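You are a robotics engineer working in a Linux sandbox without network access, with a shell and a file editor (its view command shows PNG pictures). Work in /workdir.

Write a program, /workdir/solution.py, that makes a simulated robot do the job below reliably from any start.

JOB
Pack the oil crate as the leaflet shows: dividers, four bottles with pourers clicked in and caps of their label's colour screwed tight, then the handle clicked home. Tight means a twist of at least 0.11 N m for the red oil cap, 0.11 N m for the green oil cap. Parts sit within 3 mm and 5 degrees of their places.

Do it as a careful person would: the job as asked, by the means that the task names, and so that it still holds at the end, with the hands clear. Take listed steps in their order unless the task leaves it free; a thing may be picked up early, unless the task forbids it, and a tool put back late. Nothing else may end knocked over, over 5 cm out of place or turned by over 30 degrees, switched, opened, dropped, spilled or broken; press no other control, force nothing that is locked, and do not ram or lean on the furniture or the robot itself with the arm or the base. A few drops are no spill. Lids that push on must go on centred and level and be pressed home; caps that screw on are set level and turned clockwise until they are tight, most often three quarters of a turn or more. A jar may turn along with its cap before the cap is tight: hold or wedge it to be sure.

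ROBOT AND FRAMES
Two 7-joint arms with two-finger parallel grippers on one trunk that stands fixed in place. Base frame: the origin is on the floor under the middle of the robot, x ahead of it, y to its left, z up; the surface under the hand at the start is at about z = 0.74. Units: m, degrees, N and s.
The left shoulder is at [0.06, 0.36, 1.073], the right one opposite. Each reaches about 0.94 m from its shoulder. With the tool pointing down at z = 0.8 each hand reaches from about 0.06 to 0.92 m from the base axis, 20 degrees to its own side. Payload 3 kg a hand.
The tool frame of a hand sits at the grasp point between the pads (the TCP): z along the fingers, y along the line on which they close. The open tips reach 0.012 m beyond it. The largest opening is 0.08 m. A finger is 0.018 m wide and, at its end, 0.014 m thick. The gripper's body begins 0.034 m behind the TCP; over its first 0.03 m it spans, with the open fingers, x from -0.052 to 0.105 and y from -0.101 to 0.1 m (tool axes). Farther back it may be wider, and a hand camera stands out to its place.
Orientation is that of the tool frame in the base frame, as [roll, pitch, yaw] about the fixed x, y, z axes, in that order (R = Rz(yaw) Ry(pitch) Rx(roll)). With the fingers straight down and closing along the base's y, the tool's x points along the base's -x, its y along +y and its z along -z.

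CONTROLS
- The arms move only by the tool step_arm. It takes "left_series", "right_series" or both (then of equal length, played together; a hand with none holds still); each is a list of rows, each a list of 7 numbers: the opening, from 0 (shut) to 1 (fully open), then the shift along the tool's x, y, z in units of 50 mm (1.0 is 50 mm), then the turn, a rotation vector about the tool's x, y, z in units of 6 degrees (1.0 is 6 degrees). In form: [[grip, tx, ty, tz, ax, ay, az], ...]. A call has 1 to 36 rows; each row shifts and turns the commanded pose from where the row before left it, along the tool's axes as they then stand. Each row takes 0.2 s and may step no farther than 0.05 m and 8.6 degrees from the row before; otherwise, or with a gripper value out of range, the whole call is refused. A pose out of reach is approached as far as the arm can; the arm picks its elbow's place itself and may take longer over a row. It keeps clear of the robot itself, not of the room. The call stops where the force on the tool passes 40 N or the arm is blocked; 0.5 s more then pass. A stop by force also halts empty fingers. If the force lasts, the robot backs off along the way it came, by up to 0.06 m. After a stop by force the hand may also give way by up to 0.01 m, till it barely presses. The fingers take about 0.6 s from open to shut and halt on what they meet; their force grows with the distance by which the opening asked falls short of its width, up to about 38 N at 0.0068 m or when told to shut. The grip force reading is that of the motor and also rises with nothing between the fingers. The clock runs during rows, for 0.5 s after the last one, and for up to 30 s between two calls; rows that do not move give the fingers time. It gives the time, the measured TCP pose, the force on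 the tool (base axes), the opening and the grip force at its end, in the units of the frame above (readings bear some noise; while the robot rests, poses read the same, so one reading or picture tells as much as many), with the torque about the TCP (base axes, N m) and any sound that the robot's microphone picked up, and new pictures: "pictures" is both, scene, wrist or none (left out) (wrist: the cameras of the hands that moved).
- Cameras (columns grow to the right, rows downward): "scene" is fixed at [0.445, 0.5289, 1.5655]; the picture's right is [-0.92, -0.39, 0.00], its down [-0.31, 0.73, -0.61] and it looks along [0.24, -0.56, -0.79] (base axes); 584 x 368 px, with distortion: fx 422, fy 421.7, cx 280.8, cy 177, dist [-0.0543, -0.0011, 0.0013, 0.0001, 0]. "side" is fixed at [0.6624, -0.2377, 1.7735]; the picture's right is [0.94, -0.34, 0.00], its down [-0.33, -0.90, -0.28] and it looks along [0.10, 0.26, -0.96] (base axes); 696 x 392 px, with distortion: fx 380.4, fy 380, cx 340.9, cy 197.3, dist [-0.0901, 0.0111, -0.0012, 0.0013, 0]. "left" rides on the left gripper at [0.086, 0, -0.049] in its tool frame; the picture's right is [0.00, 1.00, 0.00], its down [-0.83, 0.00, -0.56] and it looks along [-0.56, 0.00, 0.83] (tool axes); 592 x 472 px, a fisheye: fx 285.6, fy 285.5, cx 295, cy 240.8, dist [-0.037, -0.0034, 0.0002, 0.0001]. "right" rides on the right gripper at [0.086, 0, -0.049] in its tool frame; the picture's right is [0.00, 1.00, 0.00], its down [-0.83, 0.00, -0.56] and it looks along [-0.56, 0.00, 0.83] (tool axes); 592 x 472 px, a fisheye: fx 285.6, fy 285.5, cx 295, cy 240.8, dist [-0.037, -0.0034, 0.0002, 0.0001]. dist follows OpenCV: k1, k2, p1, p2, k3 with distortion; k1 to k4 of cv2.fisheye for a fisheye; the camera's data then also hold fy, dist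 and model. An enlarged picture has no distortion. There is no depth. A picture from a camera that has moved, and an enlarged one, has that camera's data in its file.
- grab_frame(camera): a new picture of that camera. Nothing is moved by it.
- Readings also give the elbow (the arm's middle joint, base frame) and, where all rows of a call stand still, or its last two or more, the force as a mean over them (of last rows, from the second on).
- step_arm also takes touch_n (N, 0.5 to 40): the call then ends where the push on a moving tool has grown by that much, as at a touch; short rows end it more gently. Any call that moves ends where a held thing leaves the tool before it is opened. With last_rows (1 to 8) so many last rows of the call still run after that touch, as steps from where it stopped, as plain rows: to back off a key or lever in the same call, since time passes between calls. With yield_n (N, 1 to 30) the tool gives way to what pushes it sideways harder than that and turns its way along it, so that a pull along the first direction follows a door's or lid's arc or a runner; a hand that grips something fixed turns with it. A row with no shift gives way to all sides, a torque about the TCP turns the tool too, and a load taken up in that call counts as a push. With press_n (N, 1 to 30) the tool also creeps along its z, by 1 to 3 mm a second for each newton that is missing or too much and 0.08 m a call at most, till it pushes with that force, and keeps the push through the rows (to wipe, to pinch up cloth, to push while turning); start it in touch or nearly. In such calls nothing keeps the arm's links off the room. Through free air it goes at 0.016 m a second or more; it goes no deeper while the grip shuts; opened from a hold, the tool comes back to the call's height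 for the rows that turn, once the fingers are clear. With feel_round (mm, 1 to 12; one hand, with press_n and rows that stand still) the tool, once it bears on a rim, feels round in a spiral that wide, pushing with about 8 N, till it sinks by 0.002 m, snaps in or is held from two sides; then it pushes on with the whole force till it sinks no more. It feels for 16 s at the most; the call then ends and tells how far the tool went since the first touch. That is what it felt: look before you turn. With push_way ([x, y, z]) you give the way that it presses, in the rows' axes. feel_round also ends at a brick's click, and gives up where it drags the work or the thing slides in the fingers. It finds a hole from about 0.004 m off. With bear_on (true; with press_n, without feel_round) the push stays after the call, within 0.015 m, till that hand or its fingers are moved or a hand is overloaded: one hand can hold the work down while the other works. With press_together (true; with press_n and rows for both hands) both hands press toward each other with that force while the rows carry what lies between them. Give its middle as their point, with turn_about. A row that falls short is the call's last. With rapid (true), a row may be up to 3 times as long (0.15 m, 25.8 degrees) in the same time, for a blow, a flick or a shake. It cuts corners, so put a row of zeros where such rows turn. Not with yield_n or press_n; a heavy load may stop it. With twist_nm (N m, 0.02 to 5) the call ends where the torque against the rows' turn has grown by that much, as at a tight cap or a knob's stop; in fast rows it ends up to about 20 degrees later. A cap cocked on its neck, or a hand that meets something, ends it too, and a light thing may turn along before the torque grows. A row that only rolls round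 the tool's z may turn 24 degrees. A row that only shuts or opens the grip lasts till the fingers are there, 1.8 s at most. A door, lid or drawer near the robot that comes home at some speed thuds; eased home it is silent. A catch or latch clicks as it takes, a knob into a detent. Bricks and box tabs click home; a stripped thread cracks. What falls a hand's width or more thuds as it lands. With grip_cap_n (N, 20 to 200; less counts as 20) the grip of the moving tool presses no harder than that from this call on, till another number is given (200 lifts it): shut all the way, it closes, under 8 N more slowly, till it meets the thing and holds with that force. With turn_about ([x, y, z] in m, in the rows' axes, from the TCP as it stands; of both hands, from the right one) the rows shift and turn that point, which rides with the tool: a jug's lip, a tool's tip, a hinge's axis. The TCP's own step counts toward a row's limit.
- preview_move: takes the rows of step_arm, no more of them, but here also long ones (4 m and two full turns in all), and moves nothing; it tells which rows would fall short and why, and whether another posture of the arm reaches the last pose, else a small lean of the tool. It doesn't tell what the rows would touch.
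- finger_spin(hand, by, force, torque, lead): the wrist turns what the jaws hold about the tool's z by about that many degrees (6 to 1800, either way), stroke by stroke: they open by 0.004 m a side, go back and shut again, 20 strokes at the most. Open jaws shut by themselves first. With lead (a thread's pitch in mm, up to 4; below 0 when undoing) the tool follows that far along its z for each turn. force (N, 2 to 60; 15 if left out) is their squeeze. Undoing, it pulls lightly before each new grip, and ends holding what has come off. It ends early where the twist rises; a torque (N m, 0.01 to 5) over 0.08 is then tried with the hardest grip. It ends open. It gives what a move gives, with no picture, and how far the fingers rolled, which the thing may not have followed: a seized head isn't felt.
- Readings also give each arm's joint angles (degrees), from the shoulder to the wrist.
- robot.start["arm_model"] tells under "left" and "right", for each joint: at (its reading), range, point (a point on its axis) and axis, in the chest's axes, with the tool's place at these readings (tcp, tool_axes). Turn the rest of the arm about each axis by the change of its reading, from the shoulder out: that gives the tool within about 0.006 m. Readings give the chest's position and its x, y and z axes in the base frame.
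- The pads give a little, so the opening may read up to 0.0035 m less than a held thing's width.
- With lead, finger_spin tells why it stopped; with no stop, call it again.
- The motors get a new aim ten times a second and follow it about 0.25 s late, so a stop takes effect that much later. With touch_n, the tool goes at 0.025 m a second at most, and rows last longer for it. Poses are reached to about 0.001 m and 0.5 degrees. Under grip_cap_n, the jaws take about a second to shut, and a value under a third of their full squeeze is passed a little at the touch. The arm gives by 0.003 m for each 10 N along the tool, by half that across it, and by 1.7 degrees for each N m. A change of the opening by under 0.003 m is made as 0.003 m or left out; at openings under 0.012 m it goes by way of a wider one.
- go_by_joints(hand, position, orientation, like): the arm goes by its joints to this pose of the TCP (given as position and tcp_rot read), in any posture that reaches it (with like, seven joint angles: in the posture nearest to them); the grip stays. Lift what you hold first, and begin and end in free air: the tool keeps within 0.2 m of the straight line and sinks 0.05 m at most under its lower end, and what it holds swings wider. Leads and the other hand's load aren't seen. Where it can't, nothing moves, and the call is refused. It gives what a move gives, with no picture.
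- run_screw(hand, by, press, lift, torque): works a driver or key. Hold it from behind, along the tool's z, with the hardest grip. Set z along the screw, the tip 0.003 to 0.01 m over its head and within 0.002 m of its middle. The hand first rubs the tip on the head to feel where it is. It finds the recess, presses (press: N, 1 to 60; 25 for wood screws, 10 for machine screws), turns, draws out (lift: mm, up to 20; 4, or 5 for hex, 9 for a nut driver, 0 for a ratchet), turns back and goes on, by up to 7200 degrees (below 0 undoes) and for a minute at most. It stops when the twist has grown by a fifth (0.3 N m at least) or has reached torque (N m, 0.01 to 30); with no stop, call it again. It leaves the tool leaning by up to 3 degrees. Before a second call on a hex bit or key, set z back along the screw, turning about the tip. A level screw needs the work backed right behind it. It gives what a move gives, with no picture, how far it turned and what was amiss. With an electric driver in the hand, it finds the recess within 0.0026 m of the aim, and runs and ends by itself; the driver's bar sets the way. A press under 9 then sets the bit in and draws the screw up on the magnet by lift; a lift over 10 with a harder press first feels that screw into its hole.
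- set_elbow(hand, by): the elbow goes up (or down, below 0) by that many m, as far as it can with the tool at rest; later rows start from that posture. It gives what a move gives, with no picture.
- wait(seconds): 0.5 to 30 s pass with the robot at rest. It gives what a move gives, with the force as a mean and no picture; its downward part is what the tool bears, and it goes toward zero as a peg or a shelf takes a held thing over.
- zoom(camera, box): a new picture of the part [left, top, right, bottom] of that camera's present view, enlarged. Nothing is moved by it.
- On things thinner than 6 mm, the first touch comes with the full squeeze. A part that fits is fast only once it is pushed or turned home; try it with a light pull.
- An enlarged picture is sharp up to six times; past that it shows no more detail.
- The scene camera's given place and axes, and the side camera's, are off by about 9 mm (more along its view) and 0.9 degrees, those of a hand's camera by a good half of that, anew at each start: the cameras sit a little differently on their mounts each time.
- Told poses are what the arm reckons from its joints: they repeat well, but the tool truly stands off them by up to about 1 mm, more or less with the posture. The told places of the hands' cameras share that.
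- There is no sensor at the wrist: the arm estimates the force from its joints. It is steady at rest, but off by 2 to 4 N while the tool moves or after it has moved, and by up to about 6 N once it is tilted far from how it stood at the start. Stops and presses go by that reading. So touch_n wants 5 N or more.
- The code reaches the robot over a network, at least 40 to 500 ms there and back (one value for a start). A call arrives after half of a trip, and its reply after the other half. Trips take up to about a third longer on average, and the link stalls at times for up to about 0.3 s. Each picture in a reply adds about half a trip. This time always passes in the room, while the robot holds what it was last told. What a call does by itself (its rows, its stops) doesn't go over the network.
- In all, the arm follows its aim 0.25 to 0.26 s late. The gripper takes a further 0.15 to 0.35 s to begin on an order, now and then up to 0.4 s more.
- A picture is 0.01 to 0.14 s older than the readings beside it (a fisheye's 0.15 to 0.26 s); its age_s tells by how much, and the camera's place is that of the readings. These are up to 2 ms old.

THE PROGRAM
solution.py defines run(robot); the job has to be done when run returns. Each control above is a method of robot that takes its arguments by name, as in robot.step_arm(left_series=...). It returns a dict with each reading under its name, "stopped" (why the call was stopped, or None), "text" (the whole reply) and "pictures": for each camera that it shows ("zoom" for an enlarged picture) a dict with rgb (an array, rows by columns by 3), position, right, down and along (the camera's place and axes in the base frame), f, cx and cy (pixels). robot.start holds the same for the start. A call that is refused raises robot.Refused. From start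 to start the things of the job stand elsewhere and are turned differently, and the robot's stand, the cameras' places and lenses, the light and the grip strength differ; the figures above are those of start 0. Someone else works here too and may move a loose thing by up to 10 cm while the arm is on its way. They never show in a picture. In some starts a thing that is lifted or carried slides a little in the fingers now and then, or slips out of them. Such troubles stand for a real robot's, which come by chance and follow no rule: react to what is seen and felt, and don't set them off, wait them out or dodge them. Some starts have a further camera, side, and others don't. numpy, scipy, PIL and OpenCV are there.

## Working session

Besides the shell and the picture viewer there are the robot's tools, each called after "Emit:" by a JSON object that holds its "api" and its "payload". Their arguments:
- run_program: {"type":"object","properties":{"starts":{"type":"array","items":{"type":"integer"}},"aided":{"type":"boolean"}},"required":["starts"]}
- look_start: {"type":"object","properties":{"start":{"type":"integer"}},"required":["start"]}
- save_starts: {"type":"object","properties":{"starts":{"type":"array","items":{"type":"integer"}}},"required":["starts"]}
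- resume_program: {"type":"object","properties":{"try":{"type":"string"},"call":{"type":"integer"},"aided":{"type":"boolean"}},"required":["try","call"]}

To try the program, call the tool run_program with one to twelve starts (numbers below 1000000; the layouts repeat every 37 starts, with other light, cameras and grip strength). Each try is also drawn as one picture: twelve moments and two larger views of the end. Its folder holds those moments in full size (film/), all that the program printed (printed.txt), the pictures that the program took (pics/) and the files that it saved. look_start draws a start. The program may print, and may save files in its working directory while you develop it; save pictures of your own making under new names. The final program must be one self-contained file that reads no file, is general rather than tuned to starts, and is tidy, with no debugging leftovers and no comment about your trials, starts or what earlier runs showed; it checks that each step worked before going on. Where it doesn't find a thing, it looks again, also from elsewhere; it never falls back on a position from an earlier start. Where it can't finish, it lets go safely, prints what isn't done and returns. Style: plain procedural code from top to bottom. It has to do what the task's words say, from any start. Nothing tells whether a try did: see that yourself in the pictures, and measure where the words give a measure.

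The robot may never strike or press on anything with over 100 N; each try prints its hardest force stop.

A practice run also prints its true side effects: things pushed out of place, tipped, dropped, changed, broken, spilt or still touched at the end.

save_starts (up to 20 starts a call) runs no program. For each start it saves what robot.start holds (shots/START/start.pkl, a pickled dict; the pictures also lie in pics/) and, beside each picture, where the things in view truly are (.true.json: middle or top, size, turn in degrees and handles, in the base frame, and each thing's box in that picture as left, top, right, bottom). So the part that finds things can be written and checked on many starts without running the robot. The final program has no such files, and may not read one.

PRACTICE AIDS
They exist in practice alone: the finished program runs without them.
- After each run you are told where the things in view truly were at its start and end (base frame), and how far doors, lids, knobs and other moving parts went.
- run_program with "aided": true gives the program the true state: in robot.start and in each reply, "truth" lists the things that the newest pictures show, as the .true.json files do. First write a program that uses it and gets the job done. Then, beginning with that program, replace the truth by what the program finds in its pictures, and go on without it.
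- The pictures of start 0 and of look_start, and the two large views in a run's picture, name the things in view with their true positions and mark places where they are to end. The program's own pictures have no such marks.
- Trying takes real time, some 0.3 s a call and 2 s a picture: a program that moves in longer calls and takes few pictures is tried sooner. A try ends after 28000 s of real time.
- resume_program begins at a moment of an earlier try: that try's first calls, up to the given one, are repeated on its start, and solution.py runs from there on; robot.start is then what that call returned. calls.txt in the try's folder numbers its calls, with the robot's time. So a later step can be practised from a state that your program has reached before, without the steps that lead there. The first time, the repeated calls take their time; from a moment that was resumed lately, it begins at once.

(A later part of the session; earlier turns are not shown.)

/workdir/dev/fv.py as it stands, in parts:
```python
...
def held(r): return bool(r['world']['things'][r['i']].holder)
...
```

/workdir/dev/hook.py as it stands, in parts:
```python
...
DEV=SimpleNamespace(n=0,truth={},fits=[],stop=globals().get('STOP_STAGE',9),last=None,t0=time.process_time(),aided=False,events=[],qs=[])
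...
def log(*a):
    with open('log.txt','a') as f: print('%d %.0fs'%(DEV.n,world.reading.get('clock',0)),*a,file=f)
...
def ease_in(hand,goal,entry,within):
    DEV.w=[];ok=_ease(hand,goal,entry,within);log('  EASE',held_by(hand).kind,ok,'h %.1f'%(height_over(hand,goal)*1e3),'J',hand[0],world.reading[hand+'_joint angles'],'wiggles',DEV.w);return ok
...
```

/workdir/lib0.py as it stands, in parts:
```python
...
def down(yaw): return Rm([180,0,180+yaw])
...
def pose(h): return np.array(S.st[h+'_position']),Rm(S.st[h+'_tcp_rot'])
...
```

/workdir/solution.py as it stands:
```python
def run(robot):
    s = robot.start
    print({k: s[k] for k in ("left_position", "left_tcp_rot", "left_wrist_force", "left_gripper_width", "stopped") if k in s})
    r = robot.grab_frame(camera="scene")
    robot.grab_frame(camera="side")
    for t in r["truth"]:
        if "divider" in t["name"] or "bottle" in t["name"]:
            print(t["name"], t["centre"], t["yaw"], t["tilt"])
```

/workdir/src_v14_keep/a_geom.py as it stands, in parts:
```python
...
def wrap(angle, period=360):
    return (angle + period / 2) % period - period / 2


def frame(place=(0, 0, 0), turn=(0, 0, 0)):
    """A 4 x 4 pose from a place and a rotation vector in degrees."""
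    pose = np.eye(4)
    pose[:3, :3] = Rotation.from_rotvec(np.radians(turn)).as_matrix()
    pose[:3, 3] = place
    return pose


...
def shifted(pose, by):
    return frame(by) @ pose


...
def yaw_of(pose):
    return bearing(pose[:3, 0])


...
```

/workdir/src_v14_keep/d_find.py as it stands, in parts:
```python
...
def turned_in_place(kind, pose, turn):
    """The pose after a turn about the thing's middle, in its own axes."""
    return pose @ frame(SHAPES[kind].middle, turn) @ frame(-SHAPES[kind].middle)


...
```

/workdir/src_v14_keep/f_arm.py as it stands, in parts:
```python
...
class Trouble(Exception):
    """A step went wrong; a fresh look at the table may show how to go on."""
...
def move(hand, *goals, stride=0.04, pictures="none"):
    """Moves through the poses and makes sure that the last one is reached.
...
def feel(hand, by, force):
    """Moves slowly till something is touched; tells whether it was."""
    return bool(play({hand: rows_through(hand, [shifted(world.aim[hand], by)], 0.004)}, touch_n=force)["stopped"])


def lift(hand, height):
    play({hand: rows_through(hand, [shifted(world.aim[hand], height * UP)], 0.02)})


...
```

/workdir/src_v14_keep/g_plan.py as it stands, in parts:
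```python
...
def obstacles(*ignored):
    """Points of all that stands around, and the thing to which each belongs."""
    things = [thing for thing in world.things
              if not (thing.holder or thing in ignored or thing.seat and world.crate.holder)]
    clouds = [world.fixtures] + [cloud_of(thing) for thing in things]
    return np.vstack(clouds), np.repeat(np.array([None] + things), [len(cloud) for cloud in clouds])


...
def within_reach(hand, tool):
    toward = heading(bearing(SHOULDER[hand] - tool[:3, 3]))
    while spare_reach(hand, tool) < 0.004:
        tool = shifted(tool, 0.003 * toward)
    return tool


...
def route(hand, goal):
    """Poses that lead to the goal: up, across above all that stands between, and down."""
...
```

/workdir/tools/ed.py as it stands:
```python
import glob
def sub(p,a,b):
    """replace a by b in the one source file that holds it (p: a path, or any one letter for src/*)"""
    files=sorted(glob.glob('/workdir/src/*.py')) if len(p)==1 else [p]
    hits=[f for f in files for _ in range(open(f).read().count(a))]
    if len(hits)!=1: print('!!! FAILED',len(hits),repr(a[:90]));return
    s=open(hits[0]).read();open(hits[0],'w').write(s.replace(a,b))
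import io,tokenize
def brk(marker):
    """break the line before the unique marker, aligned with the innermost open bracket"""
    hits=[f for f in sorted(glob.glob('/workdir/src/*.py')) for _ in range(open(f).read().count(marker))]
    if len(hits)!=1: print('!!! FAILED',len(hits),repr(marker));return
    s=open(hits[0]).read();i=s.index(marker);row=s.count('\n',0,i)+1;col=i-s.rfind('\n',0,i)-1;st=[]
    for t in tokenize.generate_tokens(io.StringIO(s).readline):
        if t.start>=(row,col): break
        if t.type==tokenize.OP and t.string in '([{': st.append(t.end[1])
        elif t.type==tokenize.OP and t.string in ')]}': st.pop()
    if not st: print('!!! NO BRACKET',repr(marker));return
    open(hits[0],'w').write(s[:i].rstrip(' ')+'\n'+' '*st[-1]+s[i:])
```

```bash
cd /workdir && cat build.py; grep -ln "^def route(" src/*.py; grep -ln "^def put_back" src/*.py; ls src; cat /tmp/lb1.txt; head -20 dev/x15.py dev/x14.py
```

```text
"""build.py [dev] [stop=N] [resume=TRY:CALL] [relook] [extra files...]: concatenates src/*.py (and dev files) into solution.py"""
import glob,sys,base64
text=''.join(open(f).read() for f in sorted(glob.glob('/workdir/src/[a-z]_*.py')))
for a in sys.argv[1:]:
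    if a.startswith('stop='): text+='\nSTOP_STAGE=%s\n'%a[5:]
    if a=='relook': text+='\nRELOOK=True\n'
    if a.startswith('resume='):
        t,n=a[7:].split(':');text+='\nRESUME=(%d,%r)\n'%(int(n),base64.b64encode(open('/workdir/runs/%s/state%04d.pkl'%(t,int(n)),'rb').read()))
if 'dev' in sys.argv: text+='\n\n'+open('/workdir/dev/hook.py').read()
for f in sys.argv[1:]:
    if f.endswith('.py'): text+='\n\n'+open(f).read()
open('/workdir/solution.py','w').write(text)
compile(text,'solution.py','exec');print(len(text.split('\n')),'lines')
src/g_plan.py
src/i_job.py
a_geom.py
b_view.py
c_fit.py
d_find.py
e_table.py
f_arm.py
g_plan.py
h_look.py
i_job.py
266 r d1 0.08/0.92 n49/50 0>0 | r d1 0.14/0.94 n25/75 -1>-1 | g d1 0.06/0.94 n75/75 0>0 | g d0 0.09/0.92 n56/50 0>0
267 r d1 0.05/0.95 n94/100 -1>-1 | r d2 0.06/0.85 n75/25 -0>-0 | g d3 0.04/0.94 n125/75 -1>-1 | g d1 0.06/0.92 n75/75 1>1
268 r d1 0.06/0.91 n75/50 1>1 | r d1 0.05/0.92 n100/50 0>0 | g d2 0.05/0.95 n100/100 1>1 | g d1 0.03/0.93 n150/75 1>1
269 r d1 0.50/0.94 n0/75 2>2 | r d1 0.03/0.91 n150/100 1>1 | g d1 0.05/0.94 n100/75 0>0 | g d0 0.06/0.86 n100/25 0>0
270 r d1 0.06/0.82 n75/50 2>2 | r d0 0.08/0.94 n50/75 0>0 | g d1 0.14/0.95 n25/125 -1>-1 | g d1 0.05/0.95 n100/100 -0>-0
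271 r d1 0.04/0.92 n121/50 0>0 | r d1 0.08/0.86 n50/25 0>0 | g d2 0.06/0.97 n75/150 0>0 | g d2 0.09/0.86 n100/25 -0>-0
272 r d1 0.06/0.95 n100/100 1>1 | r d1 0.14/0.86 n25/25 1>1 | g d2 0.05/0.93 n100/100 -0>-0 | g d1 0.10/0.92 n39/50 1>1
273 r d0 0.06/0.92 n75/50 -0>-0 | r d1 0.14/0.92 n25/100 1>1 | g d1 0.05/0.94 n100/75 0>0 | g d1 0.06/0.92 n75/50 -1>-1
274 r d1 0.14/0.91 n25/50 -0>-0 | r d1 0.16/0.92 n22/50 -1>-1 | g d1 0.05/0.89 n100/81 -0>-0 | g d1 0.05/0.93 n100/100 -0>-0
275 r d1 0.06/0.94 n75/75 -0>-0 | r d1 0.08/0.83 n50/19 2>2 | g d1 0.08/0.96 n50/125 -0>-0 | g d1 0.06/0.91 n100/50 -0>-0
276 r d1 0.08/0.93 n50/120 -0>-0 | r d3 0.05/0.93 n100/75 1>1 | g d3 0.04/0.96 n125/125 0>0 | g d1 0.09/0.94 n100/75 -0>-0
277 r d1 0.04/0.92 n110/50 1>1 | r d1 0.06/0.86 n75/25 1>1 | g d2 0.05/0.94 n100/75 0>0 | g d1 0.08/0.94 n50/75 -0>-0
254 r d1 0.05/0.92 n85/50 1>1 | r d2 0.05/0.95 n100/96 -1>-1 | g d1 0.03/0.89 n138/68 0>0 | g d1 0.08/0.94 n75/75 1>1
255 r d3 0.07/0.89 n58/75 1>1 | r d2 0.11/0.93 n75/72 -1>-1 | g d1 0.07/0.95 n150/125 -2>-2 | g d3 0.09/0.93 n50/75 1>1
256 r d2 0.08/0.94 n50/76 1>1 | r d1 0.09/0.94 n46/100 1>1 | g d1 0.08/0.95 n50/100 0>0 | g d2 0.08/0.92 n50/50 1>1
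257 r d1 0.08/0.92 n50/50 0>0 | r d0 0.05/0.89 n100/39 -0>-0 | g d1 0.04/0.92 n125/75 -1>-1 | g d1 0.05/0.94 n100/75 0>0
258 r d2 0.08/0.93 n50/69 0>0 | r d1 0.08/0.86 n50/25 -0>-0 | g d1 0.06/0.87 n75/75 -0>-0 | g d2 0.08/0.89 n50/75 1>1
259 r d2 0.06/0.86 n75/25 0>0 | r d1 0.05/0.86 n100/25 0>0 | g d1 0.08/0.95 n50/100 -0>-0 | g d2 0.15/0.94 n25/125 0>0
260 r d0 0.06/0.94 n75/100 0>0 | r d1 0.06/0.86 n75/25 0>0 | g d2 0.09/0.96 n50/125 0>0 | g d1 0.06/0.94 n75/75 -0>-0
261 r d0 0.14/0.92 n25/50 0>0 | r d1 0.08/0.92 n50/50 1>1 | g d1 0.06/0.95 n75/100 -0>-0 | g d2 0.06/0.94 n75/75 -0>-0
262 r d1 0.06/0.95 n75/100 -0>-0 | r d1 0.08/0.50 n50/0 -0>-0 | g d1 0.05/0.95 n100/100 1>1 | g d1 0.06/0.93 n75/100 -0>-0
263 r d1 0.08/0.96 n50/125 -1>-1 | r d1 0.07/0.94 n70/75 -1>-1 | g d1 0.13/0.96 n30/148 -1>-1 | g d1 0.06/0.96 n75/125 -0>-0
264 r d1 0.05/0.92 n100/50 2>2 | r d1 0.08/0.92 n50/50 1>1 | g d1 0.08/0.91 n54/82 -1>-1 | g d1 0.06/0.92 n75/50 1>1
265 r d1 0.05/0.92 n100/50 -0>-0 | r d1 0.06/0.95 n75/100 0>0 | g d0 0.05/0.96 n100/125 -2>-2 | g d1 0.14/0.90 n25/100 -0>-0
242 r d2 0.08/0.94 n50/75 -0>-0 | r d2 0.06/0.94 n75/100 1>1 | g d1 0.08/0.97 n100/150 1>1 | g d2 0.05/0.94 n100/75 1>1
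243 r d2 0.06/0.94 n75/75 -1>-1 | r d1 0.06/0.90 n75/75 1>1 | g d1 0.03/0.92 n150/50 -0>-0 | g d1 0.05/0.93 n100/75 1>1
244 r d2 0.06/0.94 n75/75 -1>-1 | r d1 0.06/0.92 n75/50 0>0 | g d2 0.06/0.95 n75/100 -0>-0 | g d2 0.14/0.94 n25/100 -0>-0
245 r d1 0.09/0.94 n43/75 -0>-0 | r d2 0.08/0.96 n50/125 1>1 | g d2 0.06/0.97 n100/150 -1>-1 | g d1 0.04/0.86 n125/25 -1>-1
246 r d2 0.08/0.95 n50/100 -1>-1 | r d1 0.06/0.86 n75/25 -0>-0 | g d1 0.05/0.95 n100/125 0>0 | g d2 0.06/0.86 n75/25 1>1
247 r d1 0.08/0.86 n50/25 -0>-0 | r d2 0.08/0.90 n50/43 1>1 | g d1 0.05/0.95 n100/100 1>1 | g d2 0.05/0.95 n100/100 1>1
248 r d1 0.08/0.95 n50/118 -1>-1 | r d2 0.05/0.85 n100/24 1>1 | g d1 0.04/0.94 n125/75 0>0 | g d2 0.08/0.89 n50/75 1>1
249 r d1 0.05/0.92 n98/50 1>1 | r d0 0.12/0.92 n30/73 0>0 | g d2 0.06/0.95 n75/100 1>1 | g d1 0.06/0.94 n74/75 0>0
250 r d1 0.09/0.95 n48/100 0>0 | r d2 0.08/0.95 n50/100 0>0 | g d2 0.08/0.95 n50/125 -0>-0 | g d1 0.07/0.95 n75/100 0>0
251 r d1 0.08/0.94 n50/75 -0>-0 | r d2 0.14/0.95 n25/100 -0>-0 | g d1 0.14/0.95 n25/100 -0>-0 | g d2 0.04/0.91 n125/75 -1>-1
252 r d1 0.06/0.94 n75/75 -0>-0 | r d0 0.05/0.83 n100/25 0>0 | g d1 0.08/0.86 n50/125 1>1 | g d1 0.14/0.93 n25/100 1>1
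253 r d0 0.06/0.94 n75/100 -0>-0 | r d1 0.05/0.85 n100/47 -0>-0 | g d1 0.04/0.92 n125/50 0>0 | g d1 0.06/0.91 n75/50 0>0
==> dev/x15.py <==
_call15=call
def call(control,**k):
    r=_call15(control,**k)
    if 'right_joint angles' in r and control!='zoom':
        with open('joints.txt','a') as f: print(DEV.n,control,len(k.get('right_series',[])),len(k.get('left_series',[])),'R',r['right_position'],r['right_tcp_rot'][2],r['right_joint angles'],'L',r['left_position'],r['left_tcp_rot'][2],r['left_joint angles'],file=f)
    return r
MAXT=3

==> dev/x14.py <==
def run(robot):
    begin(robot);h='right'
    def show(t,r):
        print(t,'aim',world.aim[h][:3,3].round(4),'is',tool_of(h)[:3,3].round(4),r['stopped'],[l[:260] for l in r['text'].split('\n') if not l.startswith(('clock','left_','right_','chest'))][-3:])
    P=lambda x,y,z: tool_pose((x,y,z),0)
    show('a',play({h:rows_through(h,[P(.8,-.45,1.0)])}))
    show('out and back in one call',play({h:rows_through(h,[P(.8,-.45,1.2),P(.8,-.45,1.0)])}))
    show('out',play({h:rows_through(h,[P(.8,-.45,1.2)])}))
    show('back',play({h:rows_through(h,[P(.8,-.45,1.0)])}))
    move(h,P(.8,-.45,1.0))
    for z in (1.09,1.10,1.11,1.12,1.13):
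        print(z,spare_reach(h,P(.8,-.45,z)))
        show('out',play({h:rows_through(h,[P(.8,-.45,z)])}))
        show('back',play({h:rows_through(h,[P(.8,-.45,1.0)])}))
        move(h,P(.8,-.45,1.0))
```

```bash
cd /workdir && PYTHONPATH=tools python - <<'E'
from ed import sub
sub('g','''def route(hand, goal):
    """Poses that lead to the goal: up, across above all that stands between, and down."""''','''def route(hand, goal, sag=0.0):
    """Poses that lead to the goal: up, across above all that stands between, and down.

    The sag is how much lower than reckoned the held thing may hang.
    """''')
sub('g','''SHAPES[held.kind].cloud) + 0.012 * UP])''','''SHAPES[held.kind].cloud) + (0.012 + sag) * UP])''')
sub('i','''    """Returns a held thing to where it was taken; if it was turned upright since, it is stood on a free place."""
    hand, around = thing.holder, obstacles()''','''    """Returns a held thing to where it was taken; if it was turned upright since, it is stood on a free place.

    A divider that has stuck may have swung in the fingers, so it is carried higher and felt down from there.
    """
    hand, around, sag = thing.holder, obstacles(), 0.045 * (thing.kind == "divider")''')
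sub('i','''    move(hand, *route(hand, shifted(goal, (entry + 0.03) * UP)))
    ease_in(hand, goal, entry, 0.002)''','''    move(hand, *route(hand, within_reach(hand, shifted(goal, (entry + 0.03 + sag) * UP)), sag))
    move(hand, shifted(goal, (entry + 0.03 + sag) * UP))
    ease_in(hand, goal, entry, 0.002)''')
E
sed -n '/^def spare_reach/,/^def from_shoulders/p;/^def within_reach/,/^$/p' src/*.py; sed -n '/^def run/,$p' dev/hook.py; sed -n '/^def rate/,/^def way\b/p' src/g_plan.py | head -24
```

```text
def spare_reach(hand, pose):
    """How much farther from the shoulder the wrist could be."""
    along = pose[:3, 2]
    flange = pose[:3, 3] - 0.207 * along - SHOULDER[hand]
    return 0.719 - np.hypot(flange @ along, np.linalg.norm(np.cross(flange, along)) - 0.088)


def from_shoulders(places):
def within_reach(hand, tool):
    toward = heading(bearing(SHOULDER[hand] - tool[:3, 3]))
    while spare_reach(hand, tool) < 0.004:
        tool = shifted(tool, 0.003 * toward)
    return tool

def run(robot):
    robot=Spy(robot);DEV.last=robot.start.get('truth')
    try: _run(robot)
    except Stop: pass
    except Exception: log(traceback.format_exc());print(traceback.format_exc()[-600:])
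    if 'truth' in robot.start: verdict(robot)
_call=call
DEV.seen={}
def call(control,**k):
    r=_call(control,**k)
    if 'truth' in r and r.get('pictures') and control!='zoom':
        for t in world.things:
            x=nearest_truth(t.kind,middle_of(t))
            if x and not t.seat and 0.012<np.linalg.norm(x['centre']-middle_of(t))<.13 and DEV.seen.get(id(t))!=tuple(x['centre']) and (t.holder or not any(np.linalg.norm(x['centre']-middle_of(o))<.008 for o in world.things)):
                DEV.seen[id(t)]=tuple(x['centre']);log('TRUTH',t.kind,t.holder,'off by',((x['centre']-middle_of(t))*1e3).round(),'tilt',x['tilt'])
    return r
_pass_on=pass_on
def pass_on(plan):
    log('PASS',plan.thing.kind,'by',plan.passing.hand,'w %.1f'%(width_of(plan.passing.hand)*1e3));_pass_on(plan)
_plan_slide=plan_slide
def plan_slide(thing):
    p=_plan_slide(thing);log('SLIDE',thing.kind,p and ((p.way*1e3).round(),round(float(p.cost),1),[b.kind for b in p.blockers]));return p
_drag=drag_crate
def drag_crate():
    p=world.crate.pose;r=_drag();log('DRAG',r,((world.crate.pose-p)[:2,3]*1e3).round(),'turn %.0f'%wrap(yaw_of(world.crate.pose)-yaw_of(p)));return r
def rate(hand, tool, opening, around):
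    """The cost of a tool pose, and the loose things that would have to make way for it."""
    spare, twist = spare_reach(hand, tool), off_middle(hand, tool)
    if spare < 0.004 or twist > 150 or SIDE[hand] * tool[1, 3] < -0.25 or tilt_of(tool) < 180 - STEEPEST_LEAN:
        return np.inf, set()
    corners = apply(tool, HAND_CORNERS)
    if (corners[:, 2] - level_at(corners)).min() < 0.0005:
        return np.inf, set()
    points, owners = around
    local = apply(inverse(tool), points)
    near = (abs(local[:, :2]).max(1) < 0.13) & (local[:, 2] < 0.03)
    gaps = gaps_to_hand(local[near], opening)
    blockers = set(filter(can_park, set(owners[near][gaps < 0.004])))
    gap = gaps[[owner not in blockers for owner in owners[near]] if blockers else ...].min(initial=1)
    if gap < 0.001:
        return np.inf, set()
    cost = ramp(gap, 0.016, 0.004) + 6 * ramp(gap, 0.004, 0.001) + ramp(spare, 0.02, 0.004) + 0.4 * (twist / 150) ** 2
    return cost + 3 * len(blockers), blockers


def way_to_hold(hold, width, cost=0.0, lean=np.eye(4), rest=np.eye(4), slack=0.003):
    """The tool's pose in a thing's axes; the thing may follow a lean of the tool, and may be put down at a slant."""
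    return SimpleNamespace(hold=hold, width=width, cost=cost, lean=lean, rest=rest, slack=slack)
```

```bash
cd /workdir && PYTHONPATH=tools python - <<'E'
from ed import sub
sub('i','''    move(hand, *route(hand, within_reach(hand, shifted(goal, (entry + 0.03 + sag) * UP)), sag))
    move(hand, shifted(goal, (entry + 0.03 + sag) * UP))
''','''    move(hand, *route(hand, shifted(goal, (entry + 0.03 + sag) * UP), sag))
''')
E
cat > dev/x17.py <<'E'
_lower17=lower_into_seat
_aim17=aim_of
def aim_of(plan):
    return _aim17(plan)@frame((0.007*getattr(DEV,'jam',0),0,0))
def lower_into_seat(plan):
    DEV.jam=0 if getattr(DEV,'jammed',0) else (1 if int(world.crate.pose[0,3]*1000)%2 else -1);DEV.jammed=1
    try: _lower17(plan)
    finally: DEV.jam=0
_pb17=put_back
def put_back(thing):
    r=world.robot.grab_frame(camera='scene');print('put back',[(t['centre'],t['tilt']) for t in r['truth'] if 'divider' in t['name']])
    _pb17(thing)
    r=world.robot.grab_frame(camera='scene');print('after',[(t['centre'],t['tilt']) for t in r['truth'] if 'divider' in t['name']],[t['tilt'] for t in r['truth'] if 'bottle' in t['name']])
_fl17=find_labels
def find_labels(b,views):
    y=yaw_of(b.pose);b.pose=turned_in_place(b.kind,b.pose,(0,0,90));_fl17(b,views);log('LABEL',b.kind,round(wrap(yaw_of(b.pose)-y,180)))
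E
python build.py dev stop=2 dev/x17.py
```

```text
2642 lines
```

Emit:
{"api": "run_program", "payload": {"starts": [275,272,268,271], "aided": true}}

```text
start 275: the program ran to its end; ended at 296 s after 129 calls; force stops 0; side effects: none; picture: runs/085_start275/film.png
truly, at the start (base frame, m): oil gift crate middle [0.792, -0.115, 0.773], turned -22.0 degrees; slotted divider middle [0.785, 0.15, 0.773], turned -88.0 degrees; slotted divider middle [0.83, 0.152, 0.773], turned -88.0 degrees; sesame oil bottle middle [0.708, 0.197, 0.809], turned -88.0 degrees; sesame oil bottle middle [0.651, -0.346, 0.809], turned 94.0 degrees; perilla oil bottle middle [0.737, 0.074, 0.809], turned -65.0 degrees; perilla oil bottle middle [0.759, -0.4, 0.809], turned -118.0 degrees; oil pourer middle [0.567, -0.012, 0.751], turned 78.0 degrees; red oil cap middle [0.651, 0.06, 0.76], turned -146.0 degrees; oil pourer middle [0.65, -0.403, 0.756], turned -90.0 degrees; red oil cap middle [0.71, -0.323, 0.76], turned 25.0 degrees; oil pourer middle [0.626, 0.146, 0.756], turned -13.0 degrees; green oil cap middle [0.621, 0.218, 0.76], turned 57.0 degrees; oil pourer middle [0.624, -0.23, 0.751], turned 47.0 degrees; green oil cap middle [0.612, -0.522, 0.755], turned 46.0 degrees; crate handle middle [0.83, -0.375, 0.825], turned -90.0 degrees
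truly, at the end (base frame, m): oil gift crate middle [0.612, -0.113, 0.773], turned 8.0 degrees; slotted divider middle [0.612, -0.113, 0.776], turned -172.0 degrees; slotted divider middle [0.613, -0.113, 0.776], turned -82.0 degrees; sesame oil bottle middle [0.71, 0.307, 0.804], turned -80.0 degrees; sesame oil bottle middle [0.651, -0.346, 0.809], turned 94.0 degrees; perilla oil bottle middle [0.737, 0.074, 0.809], turned -65.0 degrees; perilla oil bottle middle [0.759, -0.4, 0.809], turned -118.0 degrees; oil pourer middle [0.567, -0.012, 0.751], turned 78.0 degrees; red oil cap middle [0.651, 0.06, 0.76], turned -146.0 degrees; oil pourer middle [0.65, -0.403, 0.756], turned -90.0 degrees; red oil cap middle [0.71, -0.323, 0.76], turned 25.0 degrees; oil pourer middle [0.626, 0.146, 0.756], turned -13.0 degrees; green oil cap middle [0.62, 0.218, 0.76], turned 57.0 degrees; oil pourer middle [0.624, -0.23, 0.751], turned 47.0 degrees; green oil cap middle [0.612, -0.522, 0.755], turned 46.0 degrees; crate handle middle [0.83, -0.375, 0.825], turned -90.0 degrees
Trouble: the divider won't go in.
put back [([0.605, -0.114, 0.853], 1), ([0.83, 0.152, 0.773], 180)]
after [([0.785, 0.15, 0.773], 0), ([0.83, 0.152, 0.773], 180)] [0, 0, 0, 0]
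VERDICT 16 13

start 272: the program ran to its end; ended at 291 s after 110 calls; force stops 0; side effects: none; picture: runs/085_start272/film.png
truly, at the start (base frame, m): oil gift crate middle [0.69, -0.073, 0.773], turned -176.0 degrees; slotted divider middle [0.695, 0.185, 0.773], turned -90.0 degrees; slotted divider middle [0.74, 0.185, 0.773], turned -90.0 degrees; sesame oil bottle middle [0.645, 0.273, 0.809], turned -104.0 degrees; sesame oil bottle middle [0.61, -0.382, 0.809], turned -89.0 degrees; perilla oil bottle middle [0.594, 0.113, 0.809], turned 59.0 degrees; perilla oil bottle middle [0.619, -0.315, 0.809], turned -109.0 degrees; oil pourer middle [0.55, 0.213, 0.756], turned -90.0 degrees; red oil cap middle [0.496, 0.192, 0.76], turned 135.0 degrees; oil pourer middle [0.539, -0.362, 0.756], turned -89.0 degrees; red oil cap middle [0.518, -0.147, 0.755], turned 117.0 degrees; oil pourer middle [0.457, 0.123, 0.751], turned -130.0 degrees; green oil cap middle [0.54, 0.269, 0.76], turned -150.0 degrees; oil pourer middle [0.538, -0.306, 0.756], turned -89.0 degrees; green oil cap middle [0.491, -0.312, 0.76], turned 83.0 degrees; crate handle middle [0.719, -0.33, 0.825], turned -89.0 degrees
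truly, at the end (base frame, m): oil gift crate middle [0.663, -0.054, 0.773], turned -176.0 degrees; slotted divider middle [0.663, -0.054, 0.776], turned 4.0 degrees; slotted divider middle [0.663, -0.054, 0.776], turned -86.0 degrees; sesame oil bottle middle [0.645, 0.273, 0.809], turned -104.0 degrees; sesame oil bottle middle [0.61, -0.382, 0.809], turned -89.0 degrees; perilla oil bottle middle [0.594, 0.113, 0.809], turned 59.0 degrees; perilla oil bottle middle [0.619, -0.315, 0.809], turned -109.0 degrees; oil pourer middle [0.55, 0.213, 0.756], turned -90.0 degrees; red oil cap middle [0.496, 0.192, 0.76], turned 135.0 degrees; oil pourer middle [0.539, -0.362, 0.756], turned -89.0 degrees; red oil cap middle [0.518, -0.147, 0.755], turned 117.0 degrees; oil pourer middle [0.457, 0.123, 0.751], turned -130.0 degrees; green oil cap middle [0.54, 0.269, 0.76], turned -150.0 degrees; oil pourer middle [0.538, -0.306, 0.756], turned -89.0 degrees; green oil cap middle [0.491, -0.312, 0.76], turned 83.0 degrees; crate handle middle [0.719, -0.33, 0.825], turned -89.0 degrees
Trouble: the divider won't go in.
put back [([0.669, -0.053, 0.853], 1), ([0.74, 0.185, 0.773], 180)]
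after [([0.695, 0.185, 0.773], 0), ([0.74, 0.185, 0.773], 180)] [0, 0, 0, 0]
VERDICT 15 13

start 268: the program ran to its end; ended at 350 s after 136 calls; force stops 0; side effects: none; picture: runs/085_start268/film.png
truly, at the start (base frame, m): oil gift crate middle [0.764, 0.02, 0.773], turned -60.0 degrees; slotted divider middle [0.841, 0.279, 0.773], turned -88.0 degrees; slotted divider middle [0.886, 0.28, 0.773], turned -88.0 degrees; sesame oil bottle middle [0.779, 0.314, 0.809], turned 141.0 degrees; sesame oil bottle middle [0.77, -0.275, 0.809], turned -90.0 degrees; perilla oil bottle middle [0.795, 0.227, 0.809], turned -118.0 degrees; perilla oil bottle middle [0.754, -0.141, 0.809], turned 152.0 degrees; oil pourer middle [0.642, 0.43, 0.751], turned 68.0 degrees; red oil cap middle [0.715, 0.212, 0.76], turned -38.0 degrees; oil pourer middle [0.685, -0.266, 0.756], turned -60.0 degrees; red oil cap middle [0.769, -0.211, 0.76], turned -24.0 degrees; oil pourer middle [0.632, 0.244, 0.756], turned -92.0 degrees; green oil cap middle [0.698, 0.301, 0.76], turned 10.0 degrees; oil pourer middle [0.7, -0.197, 0.756], turned -90.0 degrees; green oil cap middle [0.605, -0.087, 0.755], turned -1.0 degrees; crate handle middle [0.88, -0.225, 0.825], turned -90.0 degrees
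truly, at the end (base frame, m): oil gift crate middle [0.684, 0.009, 0.773], turned -61.0 degrees; slotted divider middle [0.684, 0.008, 0.776], turned -61.0 degrees; slotted divider middle [0.684, 0.008, 0.776], turned -151.0 degrees; sesame oil bottle middle [0.769, 0.464, 0.804], turned 140.0 degrees; sesame oil bottle middle [0.77, -0.275, 0.809], turned -90.0 degrees; perilla oil bottle middle [0.776, 0.226, 0.809], turned -118.0 degrees; perilla oil bottle middle [0.754, -0.141, 0.809], turned 152.0 degrees; oil pourer middle [0.642, 0.43, 0.751], turned 68.0 degrees; red oil cap middle [0.697, 0.21, 0.76], turned -38.0 degrees; oil pourer middle [0.685, -0.266, 0.756], turned -60.0 degrees; red oil cap middle [0.769, -0.211, 0.76], turned -24.0 degrees; oil pourer middle [0.613, 0.242, 0.756], turned -91.0 degrees; green oil cap middle [0.679, 0.299, 0.76], turned 10.0 degrees; oil pourer middle [0.7, -0.197, 0.756], turned -90.0 degrees; green oil cap middle [0.605, -0.087, 0.755], turned -1.0 degrees; crate handle middle [0.88, -0.225, 0.825], turned -90.0 degrees
Trouble: the divider won't go in.
put back [([0.687, 0.001, 0.854], 3), ([0.867, 0.28, 0.773], 180)]
after [([0.821, 0.278, 0.773], 0), ([0.867, 0.28, 0.773], 180)] [0, 0, 0, 0]
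VERDICT 15 13

start 271: the program ran to its end; ended at 341 s after 140 calls; force stops 0; side effects: none; picture: runs/085_start271/film.png
truly, at the start (base frame, m): oil gift crate middle [0.705, -0.019, 0.773], turned -17.0 degrees; slotted divider middle [0.846, 0.23, 0.773], turned -90.0 degrees; slotted divider middle [0.891, 0.23, 0.773], turned -90.0 degrees; sesame oil bottle middle [0.752, 0.303, 0.809], turned -10.0 degrees; sesame oil bottle middle [0.764, -0.316, 0.809], turned -89.0 degrees; perilla oil bottle middle [0.772, 0.167, 0.809], turned 98.0 degrees; perilla oil bottle middle [0.79, -0.179, 0.809], turned -108.0 degrees; oil pourer middle [0.674, 0.286, 0.756], turned -72.0 degrees; red oil cap middle [0.598, 0.136, 0.755], turned -1.0 degrees; oil pourer middle [0.683, -0.238, 0.756], turned -140.0 degrees; red oil cap middle [0.662, -0.183, 0.76], turned -89.0 degrees; oil pourer middle [0.646, 0.231, 0.756], turned -39.0 degrees; green oil cap middle [0.603, 0.297, 0.755], turned -22.0 degrees; oil pourer middle [0.777, -0.241, 0.756], turned 86.0 degrees; green oil cap middle [0.692, -0.36, 0.76], turned -121.0 degrees; crate handle middle [0.873, -0.265, 0.825], turned -89.0 degrees
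truly, at the end (base frame, m): oil gift crate middle [0.7, -0.018, 0.773], turned -17.0 degrees; slotted divider middle [0.7, -0.018, 0.776], turned -17.0 degrees; slotted divider middle [0.699, -0.018, 0.776], turned -107.0 degrees; sesame oil bottle middle [0.723, 0.303, 0.809], turned -10.0 degrees; sesame oil bottle middle [0.764, -0.316, 0.809], turned -89.0 degrees; perilla oil bottle middle [0.744, 0.167, 0.809], turned 98.0 degrees; perilla oil bottle middle [0.79, -0.179, 0.809], turned -108.0 degrees; oil pourer middle [0.644, 0.285, 0.756], turned -72.0 degrees; red oil cap middle [0.66, 0.175, 0.76], turned -41.0 degrees; oil pourer middle [0.683, -0.238, 0.756], turned -140.0 degrees; red oil cap middle [0.662, -0.183, 0.76], turned -89.0 degrees; oil pourer middle [0.616, 0.23, 0.756], turned -39.0 degrees; green oil cap middle [0.604, 0.397, 0.755], turned -23.0 degrees; oil pourer middle [0.777, -0.241, 0.756], turned 86.0 degrees; green oil cap middle [0.692, -0.36, 0.76], turned -121.0 degrees; crate handle middle [0.873, -0.265, 0.825], turned -89.0 degrees
Trouble: the divider won't go in.
put back [([0.695, -0.017, 0.855], 10), ([0.862, 0.23, 0.773], 180)]
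after [([0.817, 0.231, 0.773], 0), ([0.862, 0.23, 0.773], 180)] [0, 0, 0, 0]
VERDICT 16 13
```

```bash
cd /workdir && grep -h LABEL runs/085_*/log.txt | awk '{print $NF}' | sort | uniq -c; cat > dev/x18.py <<'E'
_ease18=ease_in
def ease_in(hand,goal,entry,within):
    if not getattr(DEV,'jam',0): return _ease18(hand,goal,entry,within)
    move(hand,shifted(goal,(entry+.015)*UP)@frame((0.02*DEV.jam,0,0)))
    feel(hand,-0.045*UP,25);lift(hand,0.03)
    raise Trouble('forced swing')
E
python build.py dev stop=2 dev/x17.py dev/x18.py
```

```text
     40 0
2650 lines
```

Emit:
{"api": "run_program", "payload": {"starts": [275,276], "aided": true}}

```text
start 275: the program ran to its end; ended at 253 s after 100 calls; force stops 0; side effects: none; picture: runs/086_start275/film.png
truly, at the start (base frame, m): oil gift crate middle [0.792, -0.115, 0.773], turned -22.0 degrees; slotted divider middle [0.785, 0.15, 0.773], turned -88.0 degrees; slotted divider middle [0.83, 0.152, 0.773], turned -88.0 degrees; sesame oil bottle middle [0.708, 0.197, 0.809], turned -88.0 degrees; sesame oil bottle middle [0.651, -0.346, 0.809], turned 94.0 degrees; perilla oil bottle middle [0.737, 0.074, 0.809], turned -65.0 degrees; perilla oil bottle middle [0.759, -0.4, 0.809], turned -118.0 degrees; oil pourer middle [0.567, -0.012, 0.751], turned 78.0 degrees; red oil cap middle [0.651, 0.06, 0.76], turned -146.0 degrees; oil pourer middle [0.65, -0.403, 0.756], turned -90.0 degrees; red oil cap middle [0.71, -0.323, 0.76], turned 25.0 degrees; oil pourer middle [0.626, 0.146, 0.756], turned -13.0 degrees; green oil cap middle [0.621, 0.218, 0.76], turned 57.0 degrees; oil pourer middle [0.624, -0.23, 0.751], turned 47.0 degrees; green oil cap middle [0.612, -0.522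, 0.755], turned 46.0 degrees; crate handle middle [0.83, -0.375, 0.825], turned -90.0 degrees
truly, at the end (base frame, m): oil gift crate middle [0.639, -0.11, 0.773], turned 9.0 degrees; slotted divider middle [0.64, -0.11, 0.776], turned -171.0 degrees; slotted divider middle [0.639, -0.11, 0.776], turned -81.0 degrees; sesame oil bottle middle [0.69, 0.307, 0.804], turned -80.0 degrees; sesame oil bottle middle [0.651, -0.346, 0.809], turned 94.0 degrees; perilla oil bottle middle [0.737, 0.074, 0.809], turned -65.0 degrees; perilla oil bottle middle [0.759, -0.4, 0.809], turned -118.0 degrees; oil pourer middle [0.567, -0.012, 0.751], turned 78.0 degrees; red oil cap middle [0.651, 0.06, 0.76], turned -146.0 degrees; oil pourer middle [0.65, -0.403, 0.756], turned -90.0 degrees; red oil cap middle [0.71, -0.323, 0.76], turned 25.0 degrees; oil pourer middle [0.626, 0.146, 0.756], turned -13.0 degrees; green oil cap middle [0.62, 0.218, 0.76], turned 57.0 degrees; oil pourer middle [0.624, -0.23, 0.751], turned 47.0 degrees; green oil cap middle [0.612, -0.522, 0.755], turned 46.0 degrees; crate handle middle [0.83, -0.375, 0.825], turned -90.0 degrees
Trouble: forced swing.
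put back [([0.639, -0.11, 0.821], 2), ([0.83, 0.152, 0.773], 180)]
after [([0.785, 0.149, 0.773], 0), ([0.83, 0.152, 0.773], 180)] [0, 0, 0, 0]
VERDICT 16 13

start 276: the program ran to its end; ended at 373 s after 143 calls; force stops 0; side effects: none; picture: runs/086_start276/film.png
truly, at the start (base frame, m): oil gift crate middle [0.735, -0.164, 0.773], turned -103.0 degrees; slotted divider middle [0.795, 0.085, 0.773], turned -90.0 degrees; slotted divider middle [0.84, 0.085, 0.773], turned -90.0 degrees; sesame oil bottle middle [0.746, 0.146, 0.809], turned -69.0 degrees; sesame oil bottle middle [0.72, -0.475, 0.809], turned -90.0 degrees; perilla oil bottle middle [0.743, 0.035, 0.809], turned -39.0 degrees; perilla oil bottle middle [0.752, -0.4, 0.809], turned -104.0 degrees; oil pourer middle [0.56, 0.222, 0.751], turned 28.0 degrees; red oil cap middle [0.658, 0.014, 0.76], turned -167.0 degrees; oil pourer middle [0.616, -0.444, 0.756], turned -152.0 degrees; red oil cap middle [0.633, -0.334, 0.76], turned 142.0 degrees; oil pourer middle [0.597, 0.043, 0.756], turned 63.0 degrees; green oil cap middle [0.659, 0.117, 0.76], turned 65.0 degrees; oil pourer middle [0.624, -0.206, 0.751], turned -75.0 degrees; green oil cap middle [0.657, -0.523, 0.76], turned 103.0 degrees; crate handle middle [0.83, -0.425, 0.825], turned -90.0 degrees
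truly, at the end (base frame, m): oil gift crate middle [0.606, -0.122, 0.773], turned -103.0 degrees; slotted divider middle [0.606, -0.121, 0.776], turned -103.0 degrees; slotted divider middle [0.606, -0.122, 0.776], turned -13.0 degrees; sesame oil bottle middle [0.746, 0.275, 0.804], turned -60.0 degrees; sesame oil bottle middle [0.72, -0.475, 0.809], turned -90.0 degrees; perilla oil bottle middle [0.728, 0.034, 0.809], turned -38.0 degrees; perilla oil bottle middle [0.752, -0.4, 0.809], turned -104.0 degrees; oil pourer middle [0.56, 0.252, 0.751], turned 28.0 degrees; red oil cap middle [0.644, 0.012, 0.76], turned -166.0 degrees; oil pourer middle [0.616, -0.444, 0.756], turned -152.0 degrees; red oil cap middle [0.633, -0.334, 0.76], turned 142.0 degrees; oil pourer middle [0.582, 0.041, 0.756], turned 64.0 degrees; green oil cap middle [0.645, 0.116, 0.76], turned 65.0 degrees; oil pourer middle [0.543, -0.236, 0.751], turned -75.0 degrees; green oil cap middle [0.657, -0.523, 0.76], turned 103.0 degrees; crate handle middle [0.83, -0.425, 0.825], turned -90.0 degrees
Trouble: forced swing.
put back [([0.613, -0.098, 0.861], 5), ([0.825, 0.085, 0.773], 180)]
after [([0.778, 0.083, 0.773], 0), ([0.824, 0.085, 0.773], 180)] [0, 0, 0, 0]
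VERDICT 16 13
```

```bash
cd /workdir && python build.py && awk 'length>120' solution.py | head && python /tmp/unused.py; diff dev/solution_v14.py solution.py; cp solution.py dev/solution_v15.py; md5sum solution.py
```

```text
2465 lines
unused globals ['run']
dups set()
unused imports set()
move unused set() undefined {'pictures', 'stride'} shadows set()
1496,1497c1496,1500
< def route(hand, goal):
<     """Poses that lead to the goal: up, across above all that stands between, and down."""
---
> def route(hand, goal, sag=0.0):
>     """Poses that lead to the goal: up, across above all that stands between, and down.
> 
>     The sag is how much lower than reckoned the held thing may hang.
>     """
1501c1504
<         body = np.vstack([body, apply(held.grip, SHAPES[held.kind].cloud) + 0.012 * UP])
---
>         body = np.vstack([body, apply(held.grip, SHAPES[held.kind].cloud) + (0.012 + sag) * UP])
1793a1797,1811
> def find_labels(bottle, views):
>     """Gives a bottle a quarter turn if the sides that should bear its white labels are the more coloured ones."""
>     patch, tint = grid(span(0.012, 0.006), [0.0233], 0.0555 + span(0.01, 0.005)), SHAPES[bottle.kind].main_tint
>     coloured = {0: [0.5] * 10, 90: [0.5] * 10}
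>     for view, turn in product(nearest_views(bottle, views, 6), (0, 90, 180, 270)):
>         side = bottle.pose @ frame(turn=(0, 0, turn))
>         points = apply(side, patch)
>         to_eye = camera_of(view)[:3, 3] - points.mean(0)
>         if to_eye @ side[:3, 1] > 0.2 * np.linalg.norm(to_eye):
>             likeness = sample(tint_map(view, tint), project(view, points))
>             coloured[turn % 180] += list(likeness[in_sight(view, points, bottle)])
>     if np.mean(coloured[0]) > np.mean(coloured[90]) + 0.1:
>         bottle.pose = turned_in_place(bottle.kind, bottle.pose, (0, 0, 90))
> 
> 
1815a1834,1835
>             if family(thing) == "bottle":
>                 find_labels(thing, views)
2374,2375c2394,2398
<     """Returns a held thing to where it was taken; if it was turned upright since, it is stood on a free place."""
<     hand, around = thing.holder, obstacles()
---
>     """Returns a held thing to where it was taken; if it was turned upright since, it is stood on a free place.
> 
>     A divider that has stuck may have swung in the fingers, so it is carried higher and felt down from there.
>     """
>     hand, around, sag = thing.holder, obstacles(), 0.045 * (thing.kind == "divider")
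2384c2407
<     move(hand, *route(hand, shifted(goal, (entry + 0.03) * UP)))
---
>     move(hand, *route(hand, shifted(goal, (entry + 0.03 + sag) * UP), sag))
b53c092671ac61f0ea1369953af4b9e2  solution.py
```

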